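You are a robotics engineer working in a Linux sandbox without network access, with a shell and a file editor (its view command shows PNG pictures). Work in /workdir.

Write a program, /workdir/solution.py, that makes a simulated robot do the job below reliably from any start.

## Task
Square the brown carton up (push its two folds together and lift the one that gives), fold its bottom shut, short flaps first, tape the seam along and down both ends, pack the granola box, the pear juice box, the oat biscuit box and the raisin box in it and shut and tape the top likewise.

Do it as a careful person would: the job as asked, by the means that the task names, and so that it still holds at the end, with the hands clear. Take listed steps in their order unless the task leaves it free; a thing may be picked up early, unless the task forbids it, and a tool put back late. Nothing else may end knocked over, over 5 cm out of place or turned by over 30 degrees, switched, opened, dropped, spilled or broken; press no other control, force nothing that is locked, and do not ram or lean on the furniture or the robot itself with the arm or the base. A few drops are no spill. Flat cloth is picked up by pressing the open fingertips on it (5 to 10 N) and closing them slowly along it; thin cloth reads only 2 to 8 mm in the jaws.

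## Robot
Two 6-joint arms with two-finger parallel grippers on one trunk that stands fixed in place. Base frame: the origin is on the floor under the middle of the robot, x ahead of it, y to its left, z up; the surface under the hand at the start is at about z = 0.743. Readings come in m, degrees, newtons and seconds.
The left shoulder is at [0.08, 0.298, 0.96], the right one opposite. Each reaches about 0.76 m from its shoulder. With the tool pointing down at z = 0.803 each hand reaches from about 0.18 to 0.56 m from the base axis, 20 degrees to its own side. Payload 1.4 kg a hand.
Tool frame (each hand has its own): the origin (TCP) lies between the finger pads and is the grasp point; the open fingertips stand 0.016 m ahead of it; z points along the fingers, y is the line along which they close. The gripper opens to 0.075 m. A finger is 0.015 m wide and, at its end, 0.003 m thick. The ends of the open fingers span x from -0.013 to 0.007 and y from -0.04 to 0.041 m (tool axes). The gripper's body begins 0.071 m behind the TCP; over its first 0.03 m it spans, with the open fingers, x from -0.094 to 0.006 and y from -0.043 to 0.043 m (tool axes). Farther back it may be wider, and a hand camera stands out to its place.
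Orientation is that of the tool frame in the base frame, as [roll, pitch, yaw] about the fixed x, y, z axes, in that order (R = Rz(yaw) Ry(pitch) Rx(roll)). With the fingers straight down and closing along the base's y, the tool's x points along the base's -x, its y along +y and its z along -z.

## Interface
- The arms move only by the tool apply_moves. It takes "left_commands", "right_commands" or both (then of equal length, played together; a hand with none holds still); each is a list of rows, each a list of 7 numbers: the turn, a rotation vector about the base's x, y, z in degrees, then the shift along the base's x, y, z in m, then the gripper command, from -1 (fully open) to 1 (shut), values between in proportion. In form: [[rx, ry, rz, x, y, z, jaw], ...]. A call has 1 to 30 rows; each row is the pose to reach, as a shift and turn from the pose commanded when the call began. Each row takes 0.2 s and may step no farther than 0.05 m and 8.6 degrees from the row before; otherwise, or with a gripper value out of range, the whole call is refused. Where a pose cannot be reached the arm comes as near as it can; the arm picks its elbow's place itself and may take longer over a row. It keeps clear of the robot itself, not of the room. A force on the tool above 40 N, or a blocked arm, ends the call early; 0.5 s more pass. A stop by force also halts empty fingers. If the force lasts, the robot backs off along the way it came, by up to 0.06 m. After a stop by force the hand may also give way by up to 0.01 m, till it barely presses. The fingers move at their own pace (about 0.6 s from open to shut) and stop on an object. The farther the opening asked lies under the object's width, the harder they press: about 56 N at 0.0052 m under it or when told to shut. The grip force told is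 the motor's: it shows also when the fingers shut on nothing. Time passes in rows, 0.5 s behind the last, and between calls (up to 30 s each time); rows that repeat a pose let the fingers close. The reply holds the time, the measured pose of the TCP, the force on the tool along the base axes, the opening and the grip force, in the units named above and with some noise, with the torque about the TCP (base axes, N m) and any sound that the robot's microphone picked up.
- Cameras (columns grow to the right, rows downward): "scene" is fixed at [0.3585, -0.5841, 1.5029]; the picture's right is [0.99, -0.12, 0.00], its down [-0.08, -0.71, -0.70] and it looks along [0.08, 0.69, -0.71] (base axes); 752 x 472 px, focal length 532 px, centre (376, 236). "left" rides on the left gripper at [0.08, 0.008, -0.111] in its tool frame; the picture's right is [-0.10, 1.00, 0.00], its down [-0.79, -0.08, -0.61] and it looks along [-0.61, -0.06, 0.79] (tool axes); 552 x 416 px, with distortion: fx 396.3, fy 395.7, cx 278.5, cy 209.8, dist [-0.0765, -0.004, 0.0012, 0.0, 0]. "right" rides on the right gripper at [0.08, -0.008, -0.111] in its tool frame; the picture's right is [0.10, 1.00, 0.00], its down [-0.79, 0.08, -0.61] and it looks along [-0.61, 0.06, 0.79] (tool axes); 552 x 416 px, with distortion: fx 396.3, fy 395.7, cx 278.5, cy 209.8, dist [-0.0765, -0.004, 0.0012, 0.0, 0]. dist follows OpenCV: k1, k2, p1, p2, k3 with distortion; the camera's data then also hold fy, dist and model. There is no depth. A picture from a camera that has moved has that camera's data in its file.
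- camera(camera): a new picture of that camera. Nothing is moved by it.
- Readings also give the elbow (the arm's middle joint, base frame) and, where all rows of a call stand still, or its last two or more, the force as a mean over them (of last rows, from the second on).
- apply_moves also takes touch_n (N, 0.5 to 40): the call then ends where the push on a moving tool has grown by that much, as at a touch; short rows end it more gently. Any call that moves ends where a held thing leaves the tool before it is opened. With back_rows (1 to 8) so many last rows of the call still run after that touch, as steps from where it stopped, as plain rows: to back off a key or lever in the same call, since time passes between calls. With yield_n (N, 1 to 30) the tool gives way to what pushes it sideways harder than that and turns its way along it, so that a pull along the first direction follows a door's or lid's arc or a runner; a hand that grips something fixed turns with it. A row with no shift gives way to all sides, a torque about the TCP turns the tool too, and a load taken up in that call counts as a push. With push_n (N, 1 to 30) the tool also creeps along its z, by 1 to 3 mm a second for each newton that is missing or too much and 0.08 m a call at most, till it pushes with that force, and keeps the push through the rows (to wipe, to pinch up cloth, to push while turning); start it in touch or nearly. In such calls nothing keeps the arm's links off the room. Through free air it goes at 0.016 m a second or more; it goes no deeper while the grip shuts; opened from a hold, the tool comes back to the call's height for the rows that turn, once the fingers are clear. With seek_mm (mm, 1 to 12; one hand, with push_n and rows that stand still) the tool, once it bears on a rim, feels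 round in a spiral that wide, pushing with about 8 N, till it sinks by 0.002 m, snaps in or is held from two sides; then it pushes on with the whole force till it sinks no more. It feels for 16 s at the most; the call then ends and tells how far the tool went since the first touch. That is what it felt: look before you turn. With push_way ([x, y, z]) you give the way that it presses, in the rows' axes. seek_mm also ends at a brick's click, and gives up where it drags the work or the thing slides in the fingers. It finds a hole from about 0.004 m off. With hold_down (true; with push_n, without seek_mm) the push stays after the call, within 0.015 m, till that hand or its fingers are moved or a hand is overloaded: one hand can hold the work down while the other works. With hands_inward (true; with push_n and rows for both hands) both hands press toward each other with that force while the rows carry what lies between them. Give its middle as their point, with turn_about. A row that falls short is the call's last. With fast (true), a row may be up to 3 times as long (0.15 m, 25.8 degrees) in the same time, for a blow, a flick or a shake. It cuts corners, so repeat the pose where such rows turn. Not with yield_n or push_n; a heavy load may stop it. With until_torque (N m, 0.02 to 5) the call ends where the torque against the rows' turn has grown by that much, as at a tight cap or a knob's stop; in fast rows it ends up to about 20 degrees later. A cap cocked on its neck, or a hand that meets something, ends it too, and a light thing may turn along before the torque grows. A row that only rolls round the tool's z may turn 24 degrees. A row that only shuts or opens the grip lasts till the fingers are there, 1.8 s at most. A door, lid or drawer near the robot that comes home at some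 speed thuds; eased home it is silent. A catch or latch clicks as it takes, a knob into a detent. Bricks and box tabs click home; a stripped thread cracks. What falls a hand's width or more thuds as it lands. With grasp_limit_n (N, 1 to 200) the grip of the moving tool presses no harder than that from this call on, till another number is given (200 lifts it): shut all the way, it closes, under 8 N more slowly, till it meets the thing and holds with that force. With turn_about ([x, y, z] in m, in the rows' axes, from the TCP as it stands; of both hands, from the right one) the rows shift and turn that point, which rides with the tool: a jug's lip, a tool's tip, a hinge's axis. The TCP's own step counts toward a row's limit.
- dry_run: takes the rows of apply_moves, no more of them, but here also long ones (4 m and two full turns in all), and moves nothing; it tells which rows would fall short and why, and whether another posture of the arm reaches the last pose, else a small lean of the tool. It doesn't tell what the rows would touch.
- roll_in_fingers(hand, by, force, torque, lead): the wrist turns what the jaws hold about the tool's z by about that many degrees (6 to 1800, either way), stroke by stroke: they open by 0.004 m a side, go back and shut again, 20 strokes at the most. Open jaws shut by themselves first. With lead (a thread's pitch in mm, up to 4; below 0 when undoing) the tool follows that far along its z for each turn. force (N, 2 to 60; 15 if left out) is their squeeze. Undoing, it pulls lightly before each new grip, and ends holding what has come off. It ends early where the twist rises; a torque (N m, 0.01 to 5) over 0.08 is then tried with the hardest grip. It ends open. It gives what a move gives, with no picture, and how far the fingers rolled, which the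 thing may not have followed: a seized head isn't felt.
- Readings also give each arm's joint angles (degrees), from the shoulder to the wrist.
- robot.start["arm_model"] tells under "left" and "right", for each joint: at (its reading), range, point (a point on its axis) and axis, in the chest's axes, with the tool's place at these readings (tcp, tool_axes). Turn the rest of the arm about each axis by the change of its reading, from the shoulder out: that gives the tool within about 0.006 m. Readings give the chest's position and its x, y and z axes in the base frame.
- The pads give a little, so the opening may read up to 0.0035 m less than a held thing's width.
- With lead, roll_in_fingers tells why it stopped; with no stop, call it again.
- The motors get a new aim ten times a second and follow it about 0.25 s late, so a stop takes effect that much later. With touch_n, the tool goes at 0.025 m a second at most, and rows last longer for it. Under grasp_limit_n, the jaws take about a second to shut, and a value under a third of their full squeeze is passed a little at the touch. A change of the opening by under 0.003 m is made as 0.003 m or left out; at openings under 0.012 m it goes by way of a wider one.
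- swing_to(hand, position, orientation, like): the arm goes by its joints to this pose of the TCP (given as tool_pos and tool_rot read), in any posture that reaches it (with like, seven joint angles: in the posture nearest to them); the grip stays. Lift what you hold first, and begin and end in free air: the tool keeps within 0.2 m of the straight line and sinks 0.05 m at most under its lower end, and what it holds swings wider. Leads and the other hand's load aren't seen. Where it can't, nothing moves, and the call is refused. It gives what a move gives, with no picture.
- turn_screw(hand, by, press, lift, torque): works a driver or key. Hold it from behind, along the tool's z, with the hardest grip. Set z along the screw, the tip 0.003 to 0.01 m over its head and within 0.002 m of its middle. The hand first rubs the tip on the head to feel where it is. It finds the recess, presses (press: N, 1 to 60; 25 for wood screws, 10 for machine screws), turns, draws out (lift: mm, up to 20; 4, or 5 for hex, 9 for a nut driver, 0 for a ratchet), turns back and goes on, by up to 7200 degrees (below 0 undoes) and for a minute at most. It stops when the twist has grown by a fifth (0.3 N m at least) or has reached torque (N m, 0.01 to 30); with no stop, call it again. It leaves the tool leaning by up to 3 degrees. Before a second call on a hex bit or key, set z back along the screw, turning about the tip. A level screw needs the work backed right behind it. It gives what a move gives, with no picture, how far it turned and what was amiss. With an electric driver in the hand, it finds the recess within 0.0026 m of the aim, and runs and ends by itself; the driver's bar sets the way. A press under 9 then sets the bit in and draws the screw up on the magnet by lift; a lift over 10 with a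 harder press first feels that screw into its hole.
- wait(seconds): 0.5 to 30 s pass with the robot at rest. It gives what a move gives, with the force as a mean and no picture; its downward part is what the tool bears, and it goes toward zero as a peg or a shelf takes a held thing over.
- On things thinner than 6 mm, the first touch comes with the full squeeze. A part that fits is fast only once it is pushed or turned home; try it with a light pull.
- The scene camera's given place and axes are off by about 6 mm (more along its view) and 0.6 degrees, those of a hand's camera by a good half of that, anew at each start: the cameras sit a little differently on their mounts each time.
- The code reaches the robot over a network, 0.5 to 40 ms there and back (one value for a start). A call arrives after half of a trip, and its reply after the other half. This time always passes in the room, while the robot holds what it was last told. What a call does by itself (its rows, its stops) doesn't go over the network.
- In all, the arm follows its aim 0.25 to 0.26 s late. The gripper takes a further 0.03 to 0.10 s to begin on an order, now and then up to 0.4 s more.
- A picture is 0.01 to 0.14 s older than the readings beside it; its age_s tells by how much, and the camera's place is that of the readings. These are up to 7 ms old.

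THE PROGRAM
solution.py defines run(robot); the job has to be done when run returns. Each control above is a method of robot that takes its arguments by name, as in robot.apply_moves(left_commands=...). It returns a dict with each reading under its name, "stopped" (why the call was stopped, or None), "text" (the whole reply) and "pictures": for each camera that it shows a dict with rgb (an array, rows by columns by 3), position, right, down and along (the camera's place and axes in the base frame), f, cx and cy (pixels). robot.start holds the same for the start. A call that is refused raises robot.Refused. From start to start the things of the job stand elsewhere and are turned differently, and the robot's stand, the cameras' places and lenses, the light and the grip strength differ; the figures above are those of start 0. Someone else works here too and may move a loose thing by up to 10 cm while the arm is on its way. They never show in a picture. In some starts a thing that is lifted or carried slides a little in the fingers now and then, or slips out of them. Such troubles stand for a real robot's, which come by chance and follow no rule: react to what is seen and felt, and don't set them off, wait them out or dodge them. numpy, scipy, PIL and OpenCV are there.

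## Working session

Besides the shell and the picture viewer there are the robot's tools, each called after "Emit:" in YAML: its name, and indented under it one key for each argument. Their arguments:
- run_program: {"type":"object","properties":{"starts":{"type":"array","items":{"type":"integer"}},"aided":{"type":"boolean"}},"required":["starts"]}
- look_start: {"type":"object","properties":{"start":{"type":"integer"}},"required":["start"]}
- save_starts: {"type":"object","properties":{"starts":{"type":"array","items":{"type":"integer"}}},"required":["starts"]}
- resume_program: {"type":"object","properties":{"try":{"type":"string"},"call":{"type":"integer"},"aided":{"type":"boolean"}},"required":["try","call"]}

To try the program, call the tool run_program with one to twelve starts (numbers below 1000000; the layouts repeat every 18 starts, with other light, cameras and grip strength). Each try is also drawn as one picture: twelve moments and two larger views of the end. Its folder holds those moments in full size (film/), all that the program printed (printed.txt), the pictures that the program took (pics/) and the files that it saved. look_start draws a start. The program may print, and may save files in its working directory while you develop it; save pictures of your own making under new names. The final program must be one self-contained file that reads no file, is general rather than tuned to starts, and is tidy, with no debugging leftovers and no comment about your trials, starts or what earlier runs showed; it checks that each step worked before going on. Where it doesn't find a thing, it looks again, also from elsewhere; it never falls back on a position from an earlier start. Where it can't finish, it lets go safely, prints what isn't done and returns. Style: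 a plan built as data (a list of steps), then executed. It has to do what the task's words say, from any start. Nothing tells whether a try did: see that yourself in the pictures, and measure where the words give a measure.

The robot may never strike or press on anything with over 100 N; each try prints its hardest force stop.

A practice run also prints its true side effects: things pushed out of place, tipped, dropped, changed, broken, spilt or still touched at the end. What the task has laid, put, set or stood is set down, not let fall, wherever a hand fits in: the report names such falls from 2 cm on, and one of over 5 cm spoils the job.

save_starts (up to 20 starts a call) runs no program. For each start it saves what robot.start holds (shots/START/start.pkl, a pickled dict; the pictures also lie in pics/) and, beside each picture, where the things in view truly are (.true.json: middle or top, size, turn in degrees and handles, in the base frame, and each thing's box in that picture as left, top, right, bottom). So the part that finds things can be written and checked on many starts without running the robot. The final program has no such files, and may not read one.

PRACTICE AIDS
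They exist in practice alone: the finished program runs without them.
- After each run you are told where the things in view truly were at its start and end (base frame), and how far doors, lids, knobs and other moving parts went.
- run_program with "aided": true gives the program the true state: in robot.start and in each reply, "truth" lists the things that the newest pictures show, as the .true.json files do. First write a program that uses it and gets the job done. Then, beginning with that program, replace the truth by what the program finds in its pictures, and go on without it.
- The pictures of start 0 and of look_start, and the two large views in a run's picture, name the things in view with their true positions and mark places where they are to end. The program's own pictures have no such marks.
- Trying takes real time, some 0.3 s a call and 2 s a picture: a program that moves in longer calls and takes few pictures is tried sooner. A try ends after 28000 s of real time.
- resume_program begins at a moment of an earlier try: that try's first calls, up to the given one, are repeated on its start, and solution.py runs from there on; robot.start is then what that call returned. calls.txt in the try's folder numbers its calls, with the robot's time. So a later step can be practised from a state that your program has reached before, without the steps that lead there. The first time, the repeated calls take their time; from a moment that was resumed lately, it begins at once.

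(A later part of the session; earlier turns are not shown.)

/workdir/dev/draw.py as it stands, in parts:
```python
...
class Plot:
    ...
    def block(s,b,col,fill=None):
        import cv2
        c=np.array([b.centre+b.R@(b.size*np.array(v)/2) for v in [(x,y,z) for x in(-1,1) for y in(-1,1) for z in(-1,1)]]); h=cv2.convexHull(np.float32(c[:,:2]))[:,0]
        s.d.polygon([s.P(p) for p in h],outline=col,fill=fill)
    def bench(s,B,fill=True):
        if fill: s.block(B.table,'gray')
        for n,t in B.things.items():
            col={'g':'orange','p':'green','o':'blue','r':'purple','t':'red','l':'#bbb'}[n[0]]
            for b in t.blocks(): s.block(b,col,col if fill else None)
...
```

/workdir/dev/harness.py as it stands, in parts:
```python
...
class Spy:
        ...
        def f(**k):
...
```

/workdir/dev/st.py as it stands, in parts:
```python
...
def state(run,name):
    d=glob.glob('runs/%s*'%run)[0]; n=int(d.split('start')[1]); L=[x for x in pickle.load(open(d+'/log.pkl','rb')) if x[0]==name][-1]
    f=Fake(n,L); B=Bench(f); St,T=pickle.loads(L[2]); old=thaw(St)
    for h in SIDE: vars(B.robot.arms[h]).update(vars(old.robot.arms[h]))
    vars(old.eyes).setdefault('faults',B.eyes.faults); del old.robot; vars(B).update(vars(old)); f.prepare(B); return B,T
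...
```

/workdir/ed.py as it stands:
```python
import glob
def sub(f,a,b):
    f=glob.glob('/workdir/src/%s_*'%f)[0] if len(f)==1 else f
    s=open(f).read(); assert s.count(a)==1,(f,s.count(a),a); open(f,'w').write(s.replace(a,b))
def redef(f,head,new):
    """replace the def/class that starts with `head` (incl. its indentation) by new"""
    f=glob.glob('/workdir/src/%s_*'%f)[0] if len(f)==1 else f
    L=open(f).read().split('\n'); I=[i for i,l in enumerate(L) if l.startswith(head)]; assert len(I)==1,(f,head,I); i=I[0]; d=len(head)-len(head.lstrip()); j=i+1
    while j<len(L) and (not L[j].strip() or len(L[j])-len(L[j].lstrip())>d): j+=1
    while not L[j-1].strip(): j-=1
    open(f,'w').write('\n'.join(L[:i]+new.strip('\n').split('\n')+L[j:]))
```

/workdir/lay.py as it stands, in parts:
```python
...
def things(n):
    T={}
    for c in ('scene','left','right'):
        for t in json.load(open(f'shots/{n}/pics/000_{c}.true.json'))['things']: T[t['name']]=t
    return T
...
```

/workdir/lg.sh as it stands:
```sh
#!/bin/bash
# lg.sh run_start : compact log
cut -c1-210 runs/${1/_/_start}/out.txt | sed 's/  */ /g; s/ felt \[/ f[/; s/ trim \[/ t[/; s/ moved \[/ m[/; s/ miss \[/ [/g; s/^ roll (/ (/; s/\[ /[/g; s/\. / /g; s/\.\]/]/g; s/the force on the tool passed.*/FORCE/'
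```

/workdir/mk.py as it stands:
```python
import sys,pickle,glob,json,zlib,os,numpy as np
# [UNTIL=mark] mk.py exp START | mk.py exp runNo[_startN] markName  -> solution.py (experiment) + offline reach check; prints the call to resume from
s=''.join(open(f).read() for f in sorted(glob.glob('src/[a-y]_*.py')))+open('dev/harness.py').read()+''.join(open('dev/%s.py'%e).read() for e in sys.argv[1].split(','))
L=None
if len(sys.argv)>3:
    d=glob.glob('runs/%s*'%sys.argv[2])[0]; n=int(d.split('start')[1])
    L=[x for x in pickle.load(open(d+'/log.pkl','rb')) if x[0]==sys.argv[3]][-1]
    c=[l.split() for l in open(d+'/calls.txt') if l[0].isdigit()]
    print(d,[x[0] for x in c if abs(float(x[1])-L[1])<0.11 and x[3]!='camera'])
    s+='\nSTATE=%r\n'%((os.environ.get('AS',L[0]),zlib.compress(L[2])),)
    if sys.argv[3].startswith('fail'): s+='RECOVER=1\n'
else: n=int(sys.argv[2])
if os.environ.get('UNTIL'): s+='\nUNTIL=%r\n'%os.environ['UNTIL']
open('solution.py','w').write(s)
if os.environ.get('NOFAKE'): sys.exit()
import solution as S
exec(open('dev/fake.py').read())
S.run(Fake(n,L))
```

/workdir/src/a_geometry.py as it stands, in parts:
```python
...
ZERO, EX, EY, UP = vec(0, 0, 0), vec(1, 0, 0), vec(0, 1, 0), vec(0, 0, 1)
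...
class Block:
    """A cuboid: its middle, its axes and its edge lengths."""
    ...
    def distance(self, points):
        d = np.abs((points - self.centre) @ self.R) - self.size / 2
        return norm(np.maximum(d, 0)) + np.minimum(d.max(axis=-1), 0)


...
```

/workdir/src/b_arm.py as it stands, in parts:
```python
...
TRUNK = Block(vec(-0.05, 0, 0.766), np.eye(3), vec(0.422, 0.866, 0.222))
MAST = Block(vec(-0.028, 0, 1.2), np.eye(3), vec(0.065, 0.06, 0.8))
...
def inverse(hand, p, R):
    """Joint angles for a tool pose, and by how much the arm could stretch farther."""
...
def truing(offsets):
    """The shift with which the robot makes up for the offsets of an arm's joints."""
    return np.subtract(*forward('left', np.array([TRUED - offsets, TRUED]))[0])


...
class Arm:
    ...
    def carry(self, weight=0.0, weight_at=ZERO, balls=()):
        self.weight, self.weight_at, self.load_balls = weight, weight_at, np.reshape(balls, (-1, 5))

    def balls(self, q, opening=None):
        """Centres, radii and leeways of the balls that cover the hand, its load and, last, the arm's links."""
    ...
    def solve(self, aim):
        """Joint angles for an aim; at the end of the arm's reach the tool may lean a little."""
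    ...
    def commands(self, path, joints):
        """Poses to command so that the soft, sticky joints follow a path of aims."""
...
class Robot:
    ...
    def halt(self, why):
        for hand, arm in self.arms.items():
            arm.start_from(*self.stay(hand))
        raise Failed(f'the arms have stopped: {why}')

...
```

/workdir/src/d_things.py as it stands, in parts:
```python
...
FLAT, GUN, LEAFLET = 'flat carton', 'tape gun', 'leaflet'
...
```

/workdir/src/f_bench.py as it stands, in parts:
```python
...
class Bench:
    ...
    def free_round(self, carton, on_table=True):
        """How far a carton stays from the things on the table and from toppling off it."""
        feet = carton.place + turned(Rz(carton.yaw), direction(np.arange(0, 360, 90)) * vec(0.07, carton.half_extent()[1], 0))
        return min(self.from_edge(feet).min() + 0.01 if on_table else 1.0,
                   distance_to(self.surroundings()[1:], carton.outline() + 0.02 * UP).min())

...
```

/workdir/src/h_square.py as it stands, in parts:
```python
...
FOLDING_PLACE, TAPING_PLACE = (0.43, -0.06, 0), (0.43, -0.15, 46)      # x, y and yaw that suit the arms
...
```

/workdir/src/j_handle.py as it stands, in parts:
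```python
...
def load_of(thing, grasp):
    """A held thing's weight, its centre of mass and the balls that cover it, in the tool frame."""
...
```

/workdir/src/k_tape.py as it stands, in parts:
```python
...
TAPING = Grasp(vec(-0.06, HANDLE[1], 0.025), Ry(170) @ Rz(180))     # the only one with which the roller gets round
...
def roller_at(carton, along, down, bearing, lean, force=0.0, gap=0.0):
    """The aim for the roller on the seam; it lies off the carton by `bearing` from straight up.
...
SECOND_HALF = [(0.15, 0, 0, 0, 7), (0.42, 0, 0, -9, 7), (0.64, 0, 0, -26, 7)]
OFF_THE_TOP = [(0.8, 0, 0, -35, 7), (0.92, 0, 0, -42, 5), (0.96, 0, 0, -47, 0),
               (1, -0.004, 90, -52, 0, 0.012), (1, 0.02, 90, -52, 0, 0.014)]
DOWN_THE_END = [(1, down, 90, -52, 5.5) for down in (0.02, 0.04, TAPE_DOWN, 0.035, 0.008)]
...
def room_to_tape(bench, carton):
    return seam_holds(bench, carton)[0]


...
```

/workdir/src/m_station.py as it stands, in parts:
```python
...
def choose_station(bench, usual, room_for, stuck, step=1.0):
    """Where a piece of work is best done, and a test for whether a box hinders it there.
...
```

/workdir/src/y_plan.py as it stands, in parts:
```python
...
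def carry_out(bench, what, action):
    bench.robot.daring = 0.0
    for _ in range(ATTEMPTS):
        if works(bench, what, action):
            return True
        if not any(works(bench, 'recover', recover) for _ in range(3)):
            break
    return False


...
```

```bash
cd /workdir && cat src/b_arm.py
```

```text
# ---------------------------------------------------------------- the arms

SIDE = {'left': 1.0, 'right': -1.0}
OTHER = {'left': 'right', 'right': 'left'}
ARM_BASE = {hand: vec(0.06, 0.3 * side, 0.96) for hand, side in SIDE.items()}
UPPER_ARM, FOREARM, FOREARM_BEND, WRIST = 0.264, 0.2523, 13.76, 0.074
WRIST_TO_TCP = vec(0.044, 0, 0.1665)
Q_MIN, Q_MAX = vec(-148, -88, 20, -88, -88, -118), vec(173, 118, 175, 88, 88, 118)
SWEEP = vec(8, 7, 6, 4, 3, 2) / 1000               # about how far the hand goes per degree of a joint
TRUED = vec(0, 32, 124, 24, 0, 0)                  # the posture in which the TCP lies where it is read
SAG = vec(0, 0.7, 0.4, 0, 0, 0)                    # how far the arm's weight takes the joints past their readings
STIFFNESS = vec(80, 80, 80, 10, 10, 10)            # N m per radian
FULL_OPENING = 0.075
TIP = vec(-0.003, 0, 0.016)                        # between the fingertips, in the tool frame
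CAMERA = vec(0.08, 0, -0.111)
TRUNK = Block(vec(-0.05, 0, 0.766), np.eye(3), vec(0.422, 0.866, 0.222))
MAST = Block(vec(-0.028, 0, 1.2), np.eye(3), vec(0.065, 0.06, 0.8))


def joint_places(hand, q):
    """Shoulder, elbow, both wrist joints and the tool's axes for joint angles q."""
    azimuth, lift, bend, flex, yaw, roll = np.moveaxis(q, -1, 0)
    pitch = lift + bend + flex
    pitches = vec(90, lift, lift + bend - FOREARM_BEND, pitch)[..., None]
    links = (sin(pitches) * direction(azimuth)[..., None, :] + cos(pitches) * UP)
    places = ARM_BASE[hand] + np.cumsum(links * [[0.02], [UPPER_ARM], [FOREARM], [WRIST]], axis=-2)
    return *np.moveaxis(places, -2, 0), Rz(azimuth) @ Ry(pitch) @ Rx(yaw) @ Rz(roll)


def forward(hand, q):
    *_, knuckle, R = joint_places(hand, q)
    return knuckle + R @ WRIST_TO_TCP, R


def inverse(hand, p, R):
    """Joint angles for a tool pose, and by how much the arm could stretch farther."""
    c = p - R @ WRIST_TO_TCP - ARM_BASE[hand]
    azimuth = heading(c)
    M = Rz(-azimuth) @ R
    yaw = -np.degrees(np.arcsin(np.clip(M[..., 1, 2], -1, 1)))
    pitch = (angle_of(M[..., 2, 2], M[..., 0, 2]) + 30) % 360 - 30
    out, up = norm(c * LEVEL) - 0.02 - WRIST * sin(pitch), c[..., 2] - WRIST * cos(pitch)
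    span = np.hypot(out, up)
    bend = np.degrees(np.arccos(np.clip((span ** 2 - UPPER_ARM ** 2 - FOREARM ** 2) / (2 * UPPER_ARM * FOREARM), -1, 1)))
    shoulder = angle_of(up, out) - angle_of(UPPER_ARM + FOREARM * cos(bend), FOREARM * sin(bend))
    elbow = bend + FOREARM_BEND
    q = vec(azimuth, shoulder, elbow, pitch - shoulder - elbow, yaw, angle_of(M[..., 1, 1], M[..., 1, 0]))
    return q, UPPER_ARM + FOREARM - span


def truing(offsets):
    """The shift with which the robot makes up for the offsets of an arm's joints."""
    return np.subtract(*forward('left', np.array([TRUED - offsets, TRUED]))[0])


def misreading(hand, q, offsets):
    """By how much real joint angles q exceed those that are read; an outstretched arm cannot make all of the shift."""
    p, R = forward(hand, q)
    change = 100 * (inverse(hand, p + truing(offsets) / 100, R)[0] - q)
    return offsets + change / np.maximum(np.abs(change).max(axis=-1, keepdims=True) / 12, 1)


def really(hand, read, offsets):
    """The real joint angles, from those that are read."""
    q = read
    for _ in range(6):
        q = read + misreading(hand, q, offsets)
    return q


def lean_for(hand, q, force, point):
    """How far the soft joints must be aimed past q to exert a force at a point of the tool."""
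    shoulder, elbow, wrist, knuckle, R = joint_places(hand, q)
    at = knuckle + R @ (WRIST_TO_TCP + point)
    across = Rz(q[0])[:, 1]
    axes = np.array([UP, across, across, across, R @ Rz(-q[5])[:, 0], R[:, 2]])
    places = np.array([ARM_BASE[hand], shoulder, elbow, wrist, knuckle, knuckle])
    return np.degrees(np.cross(axes, at - places) @ force / STIFFNESS)


def friction(q):
    """The degrees by which each joint trails; the shoulder trails more as the arm reaches out."""
    return vec(0.35, 0.88 + 0.95 * sin(q[1]), 0.95, 0.75, 0.6, 0.5)


def hand_balls(opening):
    """Balls that cover the hand and its camera: x, y, z in the tool frame, radius, and leeway for touching."""
    half = opening / 2
    paired = np.array([(-0.003, half + 0.001, 0.009, 0.007, 0.03), (-0.010, half + 0.003, -0.012, 0.012, 0.014),
                       (-0.020, 0.7 * half + 0.008, -0.038, 0.020, 0.007),
                       (-0.016, 0.021, -0.082, 0.024, 0), (-0.071, 0.021, -0.086, 0.024, 0)])
    single = [(-0.044, 0, -0.125, 0.036, 0), (0.082, 0, -0.122, 0.027, 0), (0.03, 0, -0.13, 0.014, 0)]
    return np.vstack([paired, paired * (1, -1, 1, 1, 1), single])


@dataclass
class Aim:
    """Where a point of the tool is to be, how the tool is turned and what force it exerts there."""
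    p: np.ndarray
    R: np.ndarray
    force: np.ndarray = field(default_factory=ZERO.copy)
    point: np.ndarray = field(default_factory=TIP.copy)

    @property
    def tcp(self):
        return self.p - self.R @ self.point

    def __getitem__(self, index):
        return replace(self, p=self.p[index] if self.p.ndim > 1 else self.p,
                       R=self.R[index] if self.R.ndim > 2 else self.R)

    def shifted(self, by, force=ZERO):
        return replace(self, p=self.p + by, force=force)

    def toward(self, goal, share):
        start = self.tcp + self.R @ goal.point
        return Aim(start + (goal.p - start) * share, from_rotvec(to_rotvec(goal.R @ self.R.T) * share) @ self.R,
                   self.force + (goal.force - self.force) * share, goal.point)

    def rows_to(self, goal, step, turn):
        shift, angle = norm(goal.p - self.tcp - self.R @ goal.point), norm(to_rotvec(goal.R @ self.R.T))
        return max(1, math.ceil(max(shift / step, angle / turn, norm(goal.force - self.force) / 4) - 1e-6))


class Arm:
    """What is known of one arm: its aim, its last command and what it carries."""

    def __init__(self, hand):
        self.hand = hand
        self.opening = FULL_OPENING
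        self.offsets = np.zeros(6)                 # of the joints, from their readings
        self.aim = self.q = self.command = self.drag = self.trim = None
        self.weight = self.weight_at = self.load_balls = None
        self.carry()

    def start_from(self, p, R):
        self.q = really(self.hand, inverse(self.hand, p, R)[0], self.offsets)
        self.command, self.aim = Aim(p, R, point=ZERO), self.aim_at(self.q)
        self.drag, self.trim = np.zeros(6), np.zeros(6)

    def carry(self, weight=0.0, weight_at=ZERO, balls=()):
        self.weight, self.weight_at, self.load_balls = weight, weight_at, np.reshape(balls, (-1, 5))

    def balls(self, q, opening=None):
        """Centres, radii and leeways of the balls that cover the hand, its load and, last, the arm's links."""
        tool = np.vstack([hand_balls(self.opening if opening is None else opening), self.load_balls])
        shoulder, elbow, wrist, knuckle, R = joint_places(self.hand, q)
        motor = knuckle - 0.068 * (R @ Rz(-q[..., 5]))[..., 0]
        links = [motor, knuckle, *(wrist + (elbow - wrist) * k for k in (0, 0.25, 0.5, 0.75, 1)),
                 *(elbow + (shoulder - elbow) * k for k in (0.3, 0.6))]
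        on_tool = knuckle[..., None, :] + (tool[:, :3] + WRIST_TO_TCP) @ np.swapaxes(R, -1, -2)
        return (np.concatenate([on_tool, np.stack(links, axis=-2)], axis=-2),
                np.r_[tool[:, 3], 0.04, 0.04, 0.045, 0.04, 0.04, 0.052, 0.07, 0.045, 0.045], np.r_[tool[:, 4], np.zeros(9)])

    def joints(self, aim):
        """Joint angles for an aim, and how many degrees they stay inside their range."""
        q, stretch = inverse(self.hand, aim.tcp, aim.R)
        read = q - misreading(self.hand, q, self.offsets)
        return q, np.minimum(np.minimum(read - Q_MIN, Q_MAX - read).min(axis=-1), 600 * stretch)

    def aim_at(self, q):
        return Aim(*forward(self.hand, q), point=ZERO)

    def solve(self, aim):
        """Joint angles for an aim; at the end of the arm's reach the tool may lean a little."""
        def miss(angles):
            got = self.aim_at(angles)
            return np.r_[(got.p + got.R @ aim.point - aim.p) / 0.004, to_rotvec(got.R @ aim.R.T) / 15]

        q, slack = self.joints(aim)
        if slack < 2:
            error = misreading(self.hand, q, self.offsets) * (1, 1, 0, 1, 1, 1)
            low, high = Q_MIN + error + vec(2, 2, 12, 2, 2, 2), Q_MAX + error - 2
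            q = optimize.least_squares(miss, np.clip(q, low + 0.01, high - 0.01), bounds=(low, high), max_nfev=20).x
            if norm(miss(q)) > 1:
                raise Failed(f'the {self.hand} hand cannot reach {aim.p.round(3)}')
        return q

    def commands(self, path, joints):
        """Poses to command so that the soft, sticky joints follow a path of aims."""
        result = []
        read = joints - misreading(self.hand, np.array(joints), self.offsets)
        for aim, q, motors, ahead in zip(path, joints, read, joints[1:] + joints[-1:]):
            self.drag = np.clip(self.drag + 6 * (q - self.q), -friction(q), friction(q))
            self.aim, self.q = aim, q
            lean = lean_for(self.hand, q, aim.force, aim.point) + lean_for(self.hand, q, self.weight * UP, self.weight_at)
            lead = (ahead - q) * (0, 0, 0, 0.6, 0.6, 0.6)
            target = np.clip(motors + self.drag + self.trim + lean + lead, Q_MIN + 1, Q_MAX - 1)
            result.append(Aim(*forward(self.hand, target), point=ZERO))
        return result


class Robot:
    """Moves both arms along lines, with forces, and round obstacles."""

    def __init__(self, api):
        self.api = api
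        self.reply = api.start
        self.heard = ''
        self.daring = 0.0                          # how much of the usual room to spare is done without
        self.random = np.random.default_rng(0)
        self.arms = {hand: Arm(hand) for hand in SIDE}
        for hand, arm in self.arms.items():
            arm.start_from(*self.reading(hand))

    def reading(self, hand):
        R = Rotation.from_euler('xyz', self.reply[hand + '_tool_rot'], degrees=True).as_matrix()
        return vec(*self.reply[hand + '_tool_pos']), R

    def posture(self, hand):
        """The joint angles that an arm has got to."""
        return really(hand, inverse(hand, *self.reading(hand))[0], self.arms[hand].offsets)

    def place(self, hand):
        """Where the aimed point of a tool has got to."""
        p, R = forward(hand, self.posture(hand))
        return p + R @ self.aim(hand).point

    def aim(self, hand):
        return self.arms[hand].aim

    def opening(self, hand):
        return self.reply[hand + '_opening']

    def picture(self, camera):
        return self.api.camera(camera=camera)['pictures'][camera]

    def play(self, paths, rest=1, **options):
        """Follow one aim a row with each hand in paths."""
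        count = max(map(len, paths.values())) + rest
        paths = {hand: path + path[-1:] * (count - len(path)) for hand, path in paths.items()}
        joints = {hand: [self.arms[hand].solve(aim) for aim in path] for hand, path in paths.items()}
        ahead = {hand: self.arms[hand].commands(paths[hand], joints[hand]) for hand in paths}
        for _ in range(count + 2):
            marks, rows = {hand: [self.arms[hand].command] + ahead[hand] for hand in paths}, {hand: [] for hand in paths}
            for i in range(max(map(len, ahead.values()))):
                parts = max(m[i].rows_to(m[i + 1], 0.048, 8.4) for m in marks.values())
                for hand, m in marks.items():
                    rows[hand] += [m[i].toward(m[i + 1], (k + 1) / parts) for k in range(parts)]
            played = self.send({hand: rows[hand][:30] for hand in paths}, options)
            ahead = {hand: rows[hand][played:] for hand in paths}
            if not any(ahead.values()):
                return
        self.halt('they do not get on')

    def send(self, rows, options):
        """One call to the robot; gives how many rows were played.

        It does no harm where a call ends because a row falls a little short or a flap slips from between the jaws.
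        """
        call = {}
        for hand, poses in rows.items():
            origin, jaw = self.arms[hand].command, 1 - 2 * self.arms[hand].opening / FULL_OPENING
            call[hand + '_commands'] = [np.r_[to_rotvec(pose.R @ origin.R.T), pose.p - origin.p, jaw].tolist() for pose in poses]
        self.reply = self.api.apply_moves(**call, **options)
        text, stopped = self.reply['text'], self.reply['stopped']
        self.heard += ''.join(line for line in text.splitlines() if 'heard' in line)
        slipped = re.search(r'row (\d+) \((\w+) hand\): the held thing left', stopped or '')
        short = re.search(r'out of reach.*?row (\d+).*?short by ([\d.]+) m', text)
        if stopped and (not slipped or self.arms[slipped[2]].weight) or short and float(short[2]) > 0.035:
            self.halt(stopped or 'a pose is out of reach')
        played = int((slipped or short)[1]) if slipped or short else max(map(len, rows.values()))
        for hand, arm in self.arms.items():
            if slipped or f'{hand} hand out of reach' in text:
                arm.command = Aim(*self.stay(hand), point=ZERO)
            elif hand in rows:
                arm.command = rows[hand][played - 1]
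        return played

    def halt(self, why):
        for hand, arm in self.arms.items():
            arm.start_from(*self.stay(hand))
        raise Failed(f'the arms have stopped: {why}')

    def stay(self, hand):
        """Make a hand's measured pose the commanded one, and give it."""
        pose = self.reading(hand)
        with contextlib.suppress(self.api.Refused):
            self.reply = self.api.swing_to(hand=hand, position=self.reply[hand + '_tool_pos'],
                                           orientation=self.reply[hand + '_tool_rot'])
        return pose

    def move(self, step=0.035, turn=7.0, rest=1, touch=None, **routes):
        """Go on straight lines through one aim or a list of aims per hand; the hands keep in step."""
        routes = {hand: [self.aim(hand)] + (r if isinstance(r, list) else [r]) for hand, r in routes.items()}
        legs = max(map(len, routes.values()))
        routes = {hand: r + r[-1:] * (legs - len(r)) for hand, r in routes.items()}
        paths = {hand: [] for hand in routes}
        for i in range(legs - 1):
            count = max(r[i].rows_to(r[i + 1], step, turn) for r in routes.values())
            for hand, r in routes.items():
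                paths[hand] += [r[i].toward(r[i + 1], (k + 1) / count) for k in range(count)]
        self.play(paths, rest, **{'touch_n': touch} if touch else {})

    def follow(self, stages, **pace):
        """Move through a list of stages, each with one aim per hand."""
        self.move(**pace, **{hand: [stage[hand] for stage in stages] for hand in stages[0]})

    def grip(self, limit=200, **openings):
        for hand, opening in openings.items():
            self.arms[hand].opening = opening
        self.play({hand: [self.aim(hand)] for hand in openings}, rest=3, grasp_limit_n=limit)

    def wait(self, seconds):
        self.reply = self.api.wait(seconds=seconds)

    def stiffen(self, *hands, gain=0.6):
        """From now on, make up for part of what the joints miss of their aim."""
        for hand in hands:
            arm, most = self.arms[hand], vec(2, 2, 2, 6, 6, 3)
            miss = arm.q - self.posture(hand)
            arm.trim = np.clip(arm.trim + gain * miss * (miss * arm.drag > 0), -most, most)
            arm.drag = np.clip(arm.drag + 4 * miss, -friction(arm.q), friction(arm.q))

    def relax(self, *hands):
        for hand in hands:
            self.arms[hand].trim = np.zeros(6)

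    def settle(self, *hands):
        """Bring tools that hang in free air right to their aims."""
        self.stiffen(*hands, gain=0.9)
        self.play({hand: [self.aim(hand)] for hand in hands})

    def apart(self, left, right):
        """The least distance between the arms, for joint angles of both."""
        (a, a_radii, _), (b, b_radii, _) = self.arms['left'].balls(left), self.arms['right'].balls(right)
        return np.min(norm(a[..., None, :] - b[..., None, :, :]) - b_radii - a_radii[:, None], axis=(-1, -2))

    def room(self, hand, q, obstacles, other=None, opening=None, touching=False):
        """An arm's least distance from the obstacles, the robot's body and the other arm at angles `other`."""
        centres, radii, leeway = self.arms[hand].balls(q, opening)
        foot = Block(ARM_BASE[hand] - 0.03 * UP, np.eye(3), vec(0.13, 0.13, 0.16))
        trunk = replace(TRUNK, centre=TRUNK.centre + 0.65 * np.maximum(truing(self.arms[hand].offsets) * EX, 0))
        gaps = [block.distance(centres) - radii + leeway * (touching and block.touchable) for block in [trunk, MAST, *obstacles]]
        gap = np.minimum(np.min(gaps, axis=(0, -1)), (foot.distance(centres) - radii)[..., :-6].min(axis=-1))
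        return gap if other is None else np.minimum(gap, self.apart(**{hand: q, OTHER[hand]: other}) - 0.01)

    def comfort(self, hand, stages, opening=None):
        """How much room and reach candidates have to spare; a stage is (aims, obstacles[, the other arm's angles])."""
        solved = [self.arms[hand].joints(stage[0]) for stage in stages]
        spare = np.atleast_1d(0.002 * np.min(np.broadcast_arrays(*[slack for _, slack in solved]), axis=0))
        for (q, _), (_, *around) in zip(solved, stages):
            fit = spare > -self.daring
            q = np.broadcast_to(q, (len(spare), 6))[fit]
            spare[fit] = np.minimum(spare[fit], self.room(hand, q, *around, opening=opening, touching=True))
        return spare + self.daring

    def route(self, hand, goal, obstacles, other, clearance=0.025):
        """Joint angles that lead to the goal with room to spare, by way of up to two corners."""
        start = self.arms[hand].q
        at_start, at_goal = self.room(hand, np.array([start, goal]), obstacles, other) - 0.003

        def clear(a, b):
            q = np.linspace(a, b, int(norm((b - a) * SWEEP) / 0.015) + 2)
            needed = np.minimum(at_start + 0.1 * norm((q - start) * SWEEP), at_goal + 0.1 * norm((q - goal) * SWEEP))
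            return np.all(self.room(hand, q, obstacles, other) >= np.minimum(needed, clearance))

        if clear(start, goal):
            return [start, goal]
        scatter = self.random.normal(0, (0.6, 0.6, 0.7, 1, 1, 1), (1200, 6)) * np.linspace(8, 70, 1200)[:, None]
        corners = np.clip(start + (goal - start) * self.random.uniform(size=(1200, 1)) + scatter,
                          Q_MIN + (50, 30, 18, 4, 4, 4), Q_MAX - (80, 20, 14, 4, 4, 4))
        from_start, from_goal = [], [goal]
        for q in corners[self.room(hand, corners, obstacles, other) > clearance]:
            if clear(start, q):
                from_start.append(q)
                for corner in from_goal[:8]:
                    if clear(q, corner):
                        return [start, q, corner, goal]
            elif clear(q, goal):
                from_goal.append(q)
                for corner in from_start[:8]:
                    if clear(corner, q):
                        return [start, corner, q, goal]
        if clearance < np.clip(min(at_start, at_goal), 0, 0.01):
            raise Failed(f'the {hand} arm finds no free way')
        return self.route(hand, goal, obstacles, other, clearance - 0.01)

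    def travel(self, obstacles, opening=None, pace=1.0, **goals):
        """Go to aims through free air: both hands at once where they stay apart, else one after the other."""
        ends, ways = {hand: arm.q for hand, arm in self.arms.items()}, {}
        solved = {hand: self.arms[hand].solve(goal) for hand, goal in goals.items()}
        for hand in sorted(goals, key=lambda hand: self.apart(**{**ends, hand: solved[hand]}) < 0.02):
            arm = self.arms[hand]
            final = arm.opening if opening is None else opening
            arm.opening, ends[hand] = max(arm.opening, final), solved[hand]
            corners = self.route(hand, ends[hand], obstacles, ends[OTHER[hand]])
            arm.opening = final
            counts = np.ceil(np.max(np.abs(np.diff(corners, axis=0)) / (5, 6, 7, 7, 7, 8), axis=1) / pace).astype(int)
            ways[hand] = np.vstack([np.linspace(a, b, n, endpoint=False) for a, b, n in zip(corners, corners[1:], counts)]
                                   + [ends[hand]])
        self.relax(*goals)
        rows = np.arange(max(map(len, ways.values())))
        at_once = len(ways) < 2 or self.apart(**{h: q[np.minimum(rows, len(q) - 1)] for h, q in ways.items()}).min() > 0.04
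        paths = {hand: [self.arms[hand].aim_at(q) for q in way[1:-1]] + [goals[hand]] for hand, way in ways.items()}
        for group in [paths] if at_once else [{hand: path} for hand, path in paths.items()]:
            self.play(group)
```

```bash
cd /workdir && grep -n "SHADED_COLOUR" -A3 src/d_things.py | head; cat dev/st.py; cat src/f_bench.py | sed -n 1,60p
```

```text
26:SHADED_COLOUR = {'granola box': [(-2.6, 0.4, 0.45), (0.3, 0.9, 2)],
27-                 'pear juice box': [(-2.6, -1, 0.17), (0.3, -0.03, 2)],
28-                 'oat biscuit box': [(-2.5, -1, -1), (0.3, 0.03, -0.15)],
29-                 'raisin box': [(-2.4, 0.38, -1.2), (0.3, 1.2, -0.05)]}
import pickle,glob,solution as S
from solution import *
exec(open('dev/fake.py').read())
def state(run,name):
    d=glob.glob('runs/%s*'%run)[0]; n=int(d.split('start')[1]); L=[x for x in pickle.load(open(d+'/log.pkl','rb')) if x[0]==name][-1]
    f=Fake(n,L); B=Bench(f); St,T=pickle.loads(L[2]); old=thaw(St)
    for h in SIDE: vars(B.robot.arms[h]).update(vars(old.robot.arms[h]))
    vars(old.eyes).setdefault('faults',B.eyes.faults); del old.robot; vars(B).update(vars(old)); f.prepare(B); return B,T
exec(open('dev/draw.py').read())
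VAR=sorted([n for n in pickle.load(open('dev/maps.pkl','rb')) if n!=24],key=lambda n:(n%18,n))
def fresh(n):
    f=Fake(n); B=Bench(Spy(f)); B.robot.api.bot=B.robot; f.prepare(B); B.survey(); return B


# ---------------------------------------------------------------- the bench: what is where

NOMINAL_TABLE = 0.74
CAMERAS = ('left', 'right', 'scene')
# The stops of a look round: where the left and the right arm point, and how far the wrists are bent down.
TOUR = [(50, 45, 85), (20, 15, 85), (-10, -20, 85), (-35, -55, 85), (-60, -85, 85), (15, -55, 62), (-20, -10, 62), (-42, 30, 85)]


class Bench:
    """The robot, its eyes and what they have found."""

    def __init__(self, api):
        self.robot, self.eyes = Robot(api), Eyes()
        self.things, self.table, self.carton, self.gun_home = {}, None, None, None
        self.z = NOMINAL_TABLE
        self.last_seen = None                      # the carton as the latest pictures showed it
        self.held = {}                             # for a thing in the jaws: the hand and its grasp
        self.packed = {}                           # the boxes in the carton, in the carton's axes

    def imagined(self, *boxes):
        """A copy to try things out on, with no boxes on the table but those given."""
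        bench = copy.copy(self)
        bench.robot = copy.copy(self.robot)
        bench.robot.arms = {hand: copy.copy(arm) for hand, arm in self.robot.arms.items()}
        bench.things = {thing.name: thing for thing in (*self.things.values(), *boxes)
                        if thing.name not in BOXES or any(thing is box for box in boxes)}
        return bench

    def loose_boxes(self):
        return sorted((self.things[name] for name in BOXES if name in self.things),
                      key=lambda box: norm(box.place - ARM_BASE['left']))

    def from_edge(self, points):
        """How far inside the table's outline points lie."""
        return np.min(self.table.size[:2] / 2 - np.abs((points - self.table.centre) @ self.table.R)[..., :2], axis=-1)

    def free_round(self, carton, on_table=True):
        """How far a carton stays from the things on the table and from toppling off it."""
        feet = carton.place + turned(Rz(carton.yaw), direction(np.arange(0, 360, 90)) * vec(0.07, carton.half_extent()[1], 0))
        return min(self.from_edge(feet).min() + 0.01 if on_table else 1.0,
                   distance_to(self.surroundings()[1:], carton.outline() + 0.02 * UP).min())

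    def surroundings(self, *without):
        """Blocks for the table and the things on it, apart from the carton."""
        top = Block(vec(0.5, 0, self.z - 0.25), np.eye(3), vec(3, 3, 0.5), touchable=True)
        return [top] + [block for name, thing in self.things.items() if name not in without for block in thing.blocks()]

    def obstacles(self, *without):
        carton = self.carton.blocks() if self.carton else []
        return self.surroundings(*without) + [replace(block, touchable=False) for block in carton]

    def view(self, camera):
        robot = self.robot
        balls = [np.c_[arm.balls(arm.q)[:2]] for hand, arm in robot.arms.items() if hand != camera]
        hand = (inverse(camera, *robot.reading(camera))[0], robot.opening(camera)) if camera in SIDE else ()
        view = View(camera, robot.picture(camera), np.vstack(balls), *hand)
        view.tones -= self.eyes.white[camera]
        self.eyes.adjust(view)
```

```bash
cd /workdir && ./lg.sh 122_11 | sed -n '/mark rec2/,$p' | grep -E "choose_station|plan_shift|^tape|sight|mark tape2" | cut -c1-170; grep -c "robot's body" runs/12[2]*/out.txt runs/119*/out.txt runs/109*/out.txt
```

```text
 > choose_station (0.41 0.01 63) -> (0.41 0.01 63) spare 0.005 
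 sight [-14 0 -6]
tape the top: the arms have stopped: they do not get on
 > choose_station (0.41 0.01 63) -> (0.41 0.01 63) spare 0.004 
 sight [-12 -0 -4]
tape the top: the arms have stopped: they do not get on
 > choose_station (0.41 0.01 63) -> (0.41 0.01 63) spare 0.003 
 sight [-16 0 -6]
tape the top: the arms have stopped: a pose is out of reach
 > choose_station (0.41 0.01 63) -> (0.41 0.01 63) spare 0.006 
 sight [0 -0 -8]
tape the top: the arms have stopped: stopped in row 13 (right hand): the arm was blocked (hand on something outside); the commanded pose is now the measured one
 > choose_station (0.41 0.01 63) -> (0.41 0.01 63) spare 0.004 
 sight [-14 0 -6]
tape the top: the arms have stopped: a pose is out of reach
 > choose_station (0.42 0.01 64) -> (0.42 0.01 64) spare 0.005 
 sight [-14 0 -4]
tape the top: the arms have stopped: a pose is out of reach
 > choose_station (0.42 0.01 64) -> (0.42 0.01 64) spare 0.002 
 sight [-14 -0 -4]
== mark tape2 2815.3 cpu 389
runs/122_start11/out.txt:93
runs/122_start209/out.txt:4
runs/122_start212/out.txt:0
runs/122_start218/out.txt:0
runs/122_start219/out.txt:0
runs/122_start220/out.txt:0
runs/122_start221/out.txt:0
runs/122_start222/out.txt:0
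runs/122_start223/out.txt:0
runs/122_start224/out.txt:0
runs/122_start225/out.txt:0
runs/122_start226/out.txt:7
runs/119_start11/out.txt:3
runs/119_start209/out.txt:96
runs/119_start212/out.txt:0
runs/119_start213/out.txt:0
runs/119_start214/out.txt:0
runs/119_start215/out.txt:1
runs/119_start216/out.txt:0
runs/119_start217/out.txt:11
runs/119_start7/out.txt:1
runs/119_start89/out.txt:0
runs/109_start106/out.txt:0
runs/109_start36/out.txt:0
runs/109_start37/out.txt:0
runs/109_start38/out.txt:0
runs/109_start41/out.txt:0
runs/109_start43/out.txt:0
runs/109_start44/out.txt:0
runs/109_start45/out.txt:0
runs/109_start50/out.txt:0
runs/109_start51/out.txt:0
runs/109_start53/out.txt:6
runs/109_start92/out.txt:0
```

```bash
cd /workdir && cat > dev/t.py <<'E'
exec(open('ed.py').read())
sub('b',"""        self.daring = 0.0                          # how much of the usual room to spare is done without
""","""        self.daring = 0.0                          # how much of the usual room to spare is done without
        self.berth = 0.0                           # how much more room the trunk is given once it has been in the way
""")
sub('b',"""    def halt(self, why):
""","""    def halt(self, why):
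        self.berth += 0.006 * ("robot's body" in self.reply['text'])
""")
sub('b',"""        trunk = replace(TRUNK, centre=TRUNK.centre + 0.65 * np.maximum(truing(self.arms[hand].offsets) * EX, 0))
""","""        trunk = replace(TRUNK, centre=TRUNK.centre + 0.65 * np.maximum(truing(self.arms[hand].offsets) * EX, 0),
                        size=TRUNK.size + 2 * self.berth)
""")
sub('y',"bench.robot.daring = 0.0\n","bench.robot.daring = bench.robot.berth = 0.0\n")
E
cp -r src old/src_122 && python3 -c "exec(open('dev/t.py').read())" && NOFAKE=1 python3 mk.py p 14 && cat > dev/t.py <<'E'
exec(open('dev/st.py').read())
for run,mk in (('122_start11','rec2'),):
  for berth,dar in ((0,0),(.006,0),(.012,0),(.012,.003),(.018,.006)):
    B,T=state(run,mk); B.robot.berth=berth; B.robot.daring=dar
    print(berth,dar,'now %.3f'%room_to_tape(B,B.carton),end=' ')
    try: st=choose_station(B,TAPING_PLACE,room_to_tape,())[0]; print('    free %.3f'%B.free_round(st))
    except Exception as e: print(e)
E
time python3 -c "exec(open('dev/t.py').read())"
```

```text
0 0 now 0.005   > choose_station (0.41 0.01 63) -> (0.41 0.01 63) spare 0.005 
    free 0.054
0.006 0 now 0.005   > choose_station (0.41 0.01 63) -> (0.41 0.01 63) spare 0.005 
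    free 0.054
0.012 0 now 0.005   > choose_station (0.41 0.01 63) -> (0.41 0.01 63) spare 0.005 
    free 0.054
0.012 0.003 now 0.008   > choose_station (0.41 0.01 63) -> (0.41 0.01 63) spare 0.008 
    free 0.054
0.018 0.006 now 0.008   > choose_station (0.41 0.01 63) -> (0.41 0.01 63) spare 0.008 
    free 0.054
real	0m28.563s
user	0m28.170s
sys	0m0.480s
```

```bash
cd /workdir && cat > dev/t.py <<'E'
exec(open('dev/st.py').read())
for run,mk in (('122_start11','rec2'),('119_start209','longs2'),('122_start209','longs2'),('122_start218','longs2')):
    B,T=state(run,mk); r=B.robot; a=r.arms['right']; a.carry(*load_of(B.things[GUN],TAPING)); a.opening=0
    print(run,B.carton.place,B.carton.yaw,a.offsets,truing(a.offsets))
    for m in SECOND_HALF[2:]+OFF_THE_TOP+DOWN_THE_END[:3]:
        aim=roller_at(B.carton,*m); q=a.solve(aim); a.q=q; a.drag*=0; a.trim*=0; c=a.commands([aim],[q])[0]; qc=inverse('right',c.p,c.R)[0]
        o=[]
        for qq in (q,qc):
            cen,rad,_=a.balls(qq); o.append(' '.join('%3.0f(%2d)'%(1000*(b.distance(cen)-rad).min(),(b.distance(cen)-rad).argmin()) for b in (TRUNK,MAST)))
        print('  ',m,o,qc.round(0))
E
python3 -c "exec(open('dev/t.py').read())"; ./lg.sh 119_209 | grep -E "choose_station|^[a-z]|mark" | tail -22 | cut -c1-150
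```

```text
122_start11 [0.412 0.014 0.748] 62.56937117830705 [-0.131 -0.146  0.796  4.539  0.941  2.524] [ 0.025  0.001 -0.002]
   (0.64, 0, 0, -26, 7) ['131(11) 126(19)', '113(11) 111(19)'] [ 68. -11. 135. -23.   8. -26.]
   (0.8, 0, 0, -35, 7) ['107(11)  82(19)', ' 94(11)  66(19)'] [ 79.  -7. 136. -29.  21. -32.]
   (0.92, 0, 0, -42, 5) [' 91(11)  48(19)', ' 89(14)  30(18)'] [ 87.  -2. 135. -37.  30. -38.]
   (0.96, 0, 0, -47, 0) [' 82(11)  29(19)', '103(14)   8(18)'] [ 91.   1. 133. -46.  35. -47.]
   (1, -0.004, 90, -52, 0, 0.012) [' 64(13)   6(19)', ' 72(14) -15(19)'] [ 95.  12. 116. -26.  39. -45.]
   (1, 0.02, 90, -52, 0, 0.014) [' 46(13)   5(19)', ' 64(13) -16(19)'] [ 95.  15. 119. -31.  39. -45.]
   (1, 0.02, 90, -52, 5.5) [' 56(13)  15(19)', ' 90(13)   3(19)'] [ 91.  13. 121. -29.  43. -51.]
   (1, 0.04, 90, -52, 5.5) [' 44(11)  15(19)', ' 75(11)   3(19)'] [ 91.  16. 123. -33.  43. -51.]
   (1, 0.059, 90, -52, 5.5) [' 25(11)  15(19)', ' 55(11)   3(19)'] [ 91.  19. 125. -38.  43. -51.]
119_start209 [0.411 0.027 0.751] 69.96541668871996 [-0.027 -0.493  0.763  4.845  0.756  2.974] [ 0.025  0.    -0.003]
   (0.64, 0, 0, -26, 7) ['138(11) 137(19)', '119(14) 122(19)'] [ 65. -13. 136. -22.  -2. -28.]
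   (0.8, 0, 0, -35, 7) ['112(11)  94(19)', ' 95(14)  74(18)'] [ 77. -12. 139. -27.  12. -34.]
   (0.92, 0, 0, -42, 5) [' 94(11)  57(18)', ' 85(14)  33(18)'] [ 86.  -8. 139. -36.  22. -40.]
   (0.96, 0, 0, -47, 0) [' 85(11)  35(18)', '104(14)  10(18)'] [ 91.  -6. 139. -46.  28. -49.]
   (1, -0.004, 90, -52, 0, 0.012) [' 57(13)   1(19)', ' 68(14) -18(19)'] [ 96.   5. 124. -28.  33. -48.]
   (1, 0.02, 90, -52, 0, 0.014) [' 37(13)  -0(19)', ' 57(14) -20(19)'] [ 96.   8. 126. -34.  33. -48.]
   (1, 0.02, 90, -52, 5.5) [' 47(13)  11(19)', ' 91(13)  -1(19)'] [ 93.   7. 128. -33.  37. -54.]
   (1, 0.04, 90, -52, 5.5) [' 35(13)  11(19)', ' 75(13)  -1(19)'] [ 93.  10. 131. -38.  37. -54.]
   (1, 0.059, 90, -52, 5.5) [' 27(13)  11(19)', ' 60(13)  -1(19)'] [ 93.  13. 132. -42.  37. -54.]
122_start209 [0.407 0.03  0.751] 67.76363907453697 [ 0.012 -0.533  0.746  4.881  0.769  3.01 ] [ 0.024 -0.    -0.004]
   (0.64, 0, 0, -26, 7) ['134(11) 129(19)', '117(14) 113(19)'] [ 67. -11. 134. -22.   2. -27.]
   (0.8, 0, 0, -35, 7) ['109(11)  85(19)', ' 93(14)  69(18)'] [ 79.  -9. 136. -28.  16. -33.]
   (0.92, 0, 0, -42, 5) [' 93(11)  52(19)', ' 83(14)  28(18)'] [ 88.  -5. 136. -36.  25. -40.]
   (0.96, 0, 0, -47, 0) [' 84(11)  30(18)', '101(14)   6(18)'] [ 92.  -2. 135. -46.  31. -48.]
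   (1, -0.004, 90, -52, 0, 0.012) [' 57(13)  -1(19)', ' 67(14) -21(19)'] [ 96.   9. 119. -27.  35. -47.]
   (1, 0.02, 90, -52, 0, 0.014) [' 37(13)  -2(19)', ' 57(14) -22(19)'] [ 96.  12. 122. -33.  35. -47.]
   (1, 0.02, 90, -52, 5.5) [' 47(13)   8(19)', ' 89(13)  -3(19)'] [ 93.  10. 124. -31.  39. -53.]
   (1, 0.04, 90, -52, 5.5) [' 35(13)   8(19)', ' 73(13)  -3(19)'] [ 93.  13. 127. -35.  39. -53.]
   (1, 0.059, 90, -52, 5.5) [' 27(13)   8(19)', ' 59(13)  -3(19)'] [ 93.  16. 128. -40.  39. -53.]
122_start218 [ 0.43  -0.152  0.732] 42.58916612310388 [-0.055  0.074  0.256 -2.404 -0.36   0.677] [-0.008 -0.001  0.003]
   (0.64, 0, 0, -26, 7) ['121(11) 172(19)', '102(11) 175(19)'] [ 49. -22. 147. -18.  11. -24.]
   (0.8, 0, 0, -35, 7) [' 99(11) 127(18)', ' 84(11) 133(19)'] [ 63. -16. 148. -26.  26. -29.]
   (0.92, 0, 0, -42, 5) [' 82(11)  90(18)', ' 77(11)  98(18)'] [ 72.  -9. 147. -35.  36. -36.]
   (0.96, 0, 0, -47, 0) [' 72(11)  72(18)', ' 85(11)  80(18)'] [ 76.  -5. 145. -43.  42. -44.]
   (1, -0.004, 90, -52, 0, 0.012) [' 75(11)  54(19)', ' 89(11)  60(19)'] [ 79.   6. 129. -23.  44. -41.]
   (1, 0.02, 90, -52, 0, 0.014) [' 52(11)  53(19)', ' 65(11)  59(19)'] [ 80.  10. 131. -28.  45. -40.]
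   (1, 0.02, 90, -52, 5.5) [' 55(11)  61(19)', ' 79(11)  74(19)'] [ 76.   8. 134. -25.  48. -47.]
   (1, 0.04, 90, -52, 5.5) [' 38(11)  61(19)', ' 62(11)  74(19)'] [ 76.  12. 136. -30.  48. -47.]
   (1, 0.059, 90, -52, 5.5) [' 23(11)  61(19)', ' 46(11)  74(19)'] [ 76.  16. 137. -35.  48. -47.]
== mark rec5 2011.0 cpu 429
 > choose_station (0.41 0.01 65) -> (0.41 0.01 61) spare 0.009 
 > choose_station (0.41 0.01 65) -> (0.41 0.01 61) spare 0.009 
tape the top: the arms have stopped: they do not get on
== mark fail6 2147.1 cpu 502
== mark rec6 2186.3 cpu 504
 > choose_station (0.41 0.01 65) -> (0.41 0.01 61) spare 0.009 
 > choose_station (0.41 0.01 65) -> (0.41 0.01 61) spare 0.009 
tape the top: the arms have stopped: they do not get on
== mark fail7 2321.6 cpu 574
== mark rec7 2362.8 cpu 577
 > choose_station (0.41 0.01 65) -> (0.41 0.01 61) spare 0.009 
 > choose_station (0.41 0.01 65) -> (0.41 0.01 61) spare 0.009 
tape the top: the arms have stopped: they do not get on
== mark fail8 2495.7 cpu 646
== mark rec8 2536.8 cpu 647
 > choose_station (0.41 0.01 65) -> (0.41 0.01 61) spare 0.009 
 > choose_station (0.41 0.01 65) -> (0.41 0.01 61) spare 0.009 
== mark tape2 2730.2 cpu 720
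== mark home 2730.2 cpu 720
== mark clear 2735.0 cpu 720
== mark end 2735.0 cpu 720
```

```bash
cd /workdir && cat > dev/t.py <<'E'
exec(open('ed.py').read())
sub('b',"""        trunk = replace(TRUNK, centre=TRUNK.centre + 0.65 * np.maximum(truing(self.arms[hand].offsets) * EX, 0),
                        size=TRUNK.size + 2 * self.berth)
        gaps = [block.distance(centres) - radii + leeway * (touching and block.touchable) for block in [trunk, MAST, *obstacles]]
""","""        misread = 0.65 * np.maximum(truing(self.arms[hand].offsets) * EX, 0)
        body = [Block(part.centre + misread, part.R, part.size + 2 * self.berth) for part in (TRUNK, MAST)]
        gaps = [block.distance(centres) - radii + leeway * (touching and block.touchable) for block in [*body, *obstacles]]
""")
E
python3 -c "exec(open('dev/t.py').read())" && NOFAKE=1 python3 mk.py p 14 && cat > dev/t.py <<'E'
exec(open('dev/st.py').read())
for run,mk in (('122_start11','rec2'),('119_start209','longs2'),('122_start209','longs2')):
  for berth,dar in ((0,0),(0,.003),(0,.006),(.006,.009)):
    B,T=state(run,mk); B.robot.berth=berth; B.robot.daring=dar
    print(berth,dar,'now %.3f'%room_to_tape(B,B.carton),end=' ')
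    try: st=choose_station(B,TAPING_PLACE,room_to_tape,())[0]; print('    free %.3f'%B.free_round(st))
    except Exception as e: print(e)
E
time python3 -c "exec(open('dev/t.py').read())"; ./lg.sh 122_11 | grep -E "choose_station|^[a-z]|mark" | sed -n '/mark shorts /,/mark tape /p' | cut -c1-150; cat dev/draw.py | head -30
```

```text
Still running in the background as job /tmp/bash_jobs.1000/ab27919dcac0 (pid 25445).
```

```bash
cat /tmp/bash_jobs.1000/ab27919dcac0/stdout /tmp/bash_jobs.1000/ab27919dcac0/stderr
```

```text
0 0 now -0.012   > choose_station (0.41 0.01 63) -> (0.43 0.03 61) spare 0.003 
  > choose_station (0.41 0.01 63) -> (0.43 0.03 61) spare 0.003 
    free 0.059
0 0.003 now -0.009   > choose_station (0.41 0.01 63) -> (0.43 0.03 61) spare 0.006 
  > choose_station (0.41 0.01 63) -> (0.43 0.03 61) spare 0.006 
    free 0.059
0 0.006 now -0.006   > choose_station (0.41 0.01 63) -> (0.43 0.03 61) spare 0.009 
  > choose_station (0.41 0.01 63) -> (0.43 0.03 61) spare 0.009 
    free 0.059
0.006 0.009 now -0.009   > choose_station (0.41 0.01 63) -> (0.45 0.03 56) spare 0.010 
  > choose_station (0.41 0.01 63) -> (0.45 0.03 56) spare 0.010 
    free 0.070
0 0 now -0.016   > choose_station (0.41 0.03 70) -> (0.43 0.03 61) spare 0.002 
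  > choose_station (0.41 0.03 70) -> (0.43 0.03 61) spare 0.002 
    free 0.058
0 0.003 now -0.013   > choose_station (0.41 0.03 70) -> (0.43 0.03 61) spare 0.005 
  > choose_station (0.41 0.03 70) -> (0.43 0.03 61) spare 0.005 
    free 0.058
0 0.006 now -0.010   > choose_station (0.41 0.03 70) -> (0.43 0.03 61) spare 0.008 
  > choose_station (0.41 0.03 70) -> (0.43 0.03 61) spare 0.008 
    free 0.058
0.006 0.009 now -0.013   > choose_station (0.41 0.03 70) -> (0.45 0.03 61) spare 0.012 
  > choose_station (0.41 0.03 70) -> (0.45 0.03 61) spare 0.012 
    free 0.070
0 0 now -0.018   > choose_station (0.41 0.03 68) -> (0.43 0.03 61) spare 0.002 
  > choose_station (0.41 0.03 68) -> (0.43 0.03 61) spare 0.002 
    free 0.059
0 0.003 now -0.015   > choose_station (0.41 0.03 68) -> (0.43 0.03 61) spare 0.005 
  > choose_station (0.41 0.03 68) -> (0.43 0.03 61) spare 0.005 
    free 0.059
0 0.006 now -0.012   > choose_station (0.41 0.03 68) -> (0.43 0.03 61) spare 0.008 
  > choose_station (0.41 0.03 68) -> (0.43 0.03 61) spare 0.008 
    free 0.059
0.006 0.009 now -0.015   > choose_station (0.41 0.03 68) -> (0.45 0.03 61) spare 0.012 
  > choose_station (0.41 0.03 68) -> (0.45 0.03 61) spare 0.012 
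    free 0.071
== mark shorts 679.3 cpu 90
 > choose_station (0.43 -0.06 1) -> (0.43 -0.01 56) spare 0.016 
 > choose_station (0.43 -0.06 1) -> (0.43 -0.01 56) spare 0.016 
 > choose_station (0.43 -0.01 57) -> (0.43 -0.01 57) spare 0.020 
== mark longs 827.1 cpu 133
 > choose_station (0.42 -0.01 57) -> (0.42 -0.01 57) spare 0.019 
== mark tape 956.8 cpu 138
from PIL import Image,ImageDraw
import numpy as np
class Plot:
    def __init__(s,n,cols=7,k=190):
        s.k=k; s.w=int(1.6*k); s.h=int(1.05*k); s.cols=cols; s.im=Image.new('RGB',(s.w*cols,s.h*-(-n//cols)),'white'); s.d=ImageDraw.Draw(s.im)
    def cell(s,i,name):
        s.o=np.array([i%s.cols*s.w,i//s.cols*s.h]); s.d.rectangle([*s.o,*(s.o+(s.w,s.h))],outline='black'); s.d.text(tuple(s.o+3),str(name),fill='black')
        for y in(.3,-.3): s.circ((.06,y),.06,'black'); s.circ((.06,y),.5,'#ccc')
    def P(s,p): return tuple(s.o+np.array([(.75-p[1])*s.k,(1.05-p[0])*s.k]))
    def circ(s,c,r,col):
        a=np.linspace(-1.7,1.7,30) if r>.2 else np.linspace(0,6.3,20); s.d.line([s.P((c[0]+r*np.cos(t),c[1]+r*np.sin(t))) for t in a],fill=col)
    def block(s,b,col,fill=None):
        import cv2
        c=np.array([b.centre+b.R@(b.size*np.array(v)/2) for v in [(x,y,z) for x in(-1,1) for y in(-1,1) for z in(-1,1)]]); h=cv2.convexHull(np.float32(c[:,:2]))[:,0]
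        s.d.polygon([s.P(p) for p in h],outline=col,fill=fill)
    def bench(s,B,fill=True):
        if fill: s.block(B.table,'gray')
        for n,t in B.things.items():
            col={'g':'orange','p':'green','o':'blue','r':'purple','t':'red','l':'#bbb'}[n[0]]
            for b in t.blocks(): s.block(b,col,col if fill else None)
    def save(s): s.im.save('v/a.png')

real	15m35.158s
user	15m31.379s
sys	0m2.939s
```

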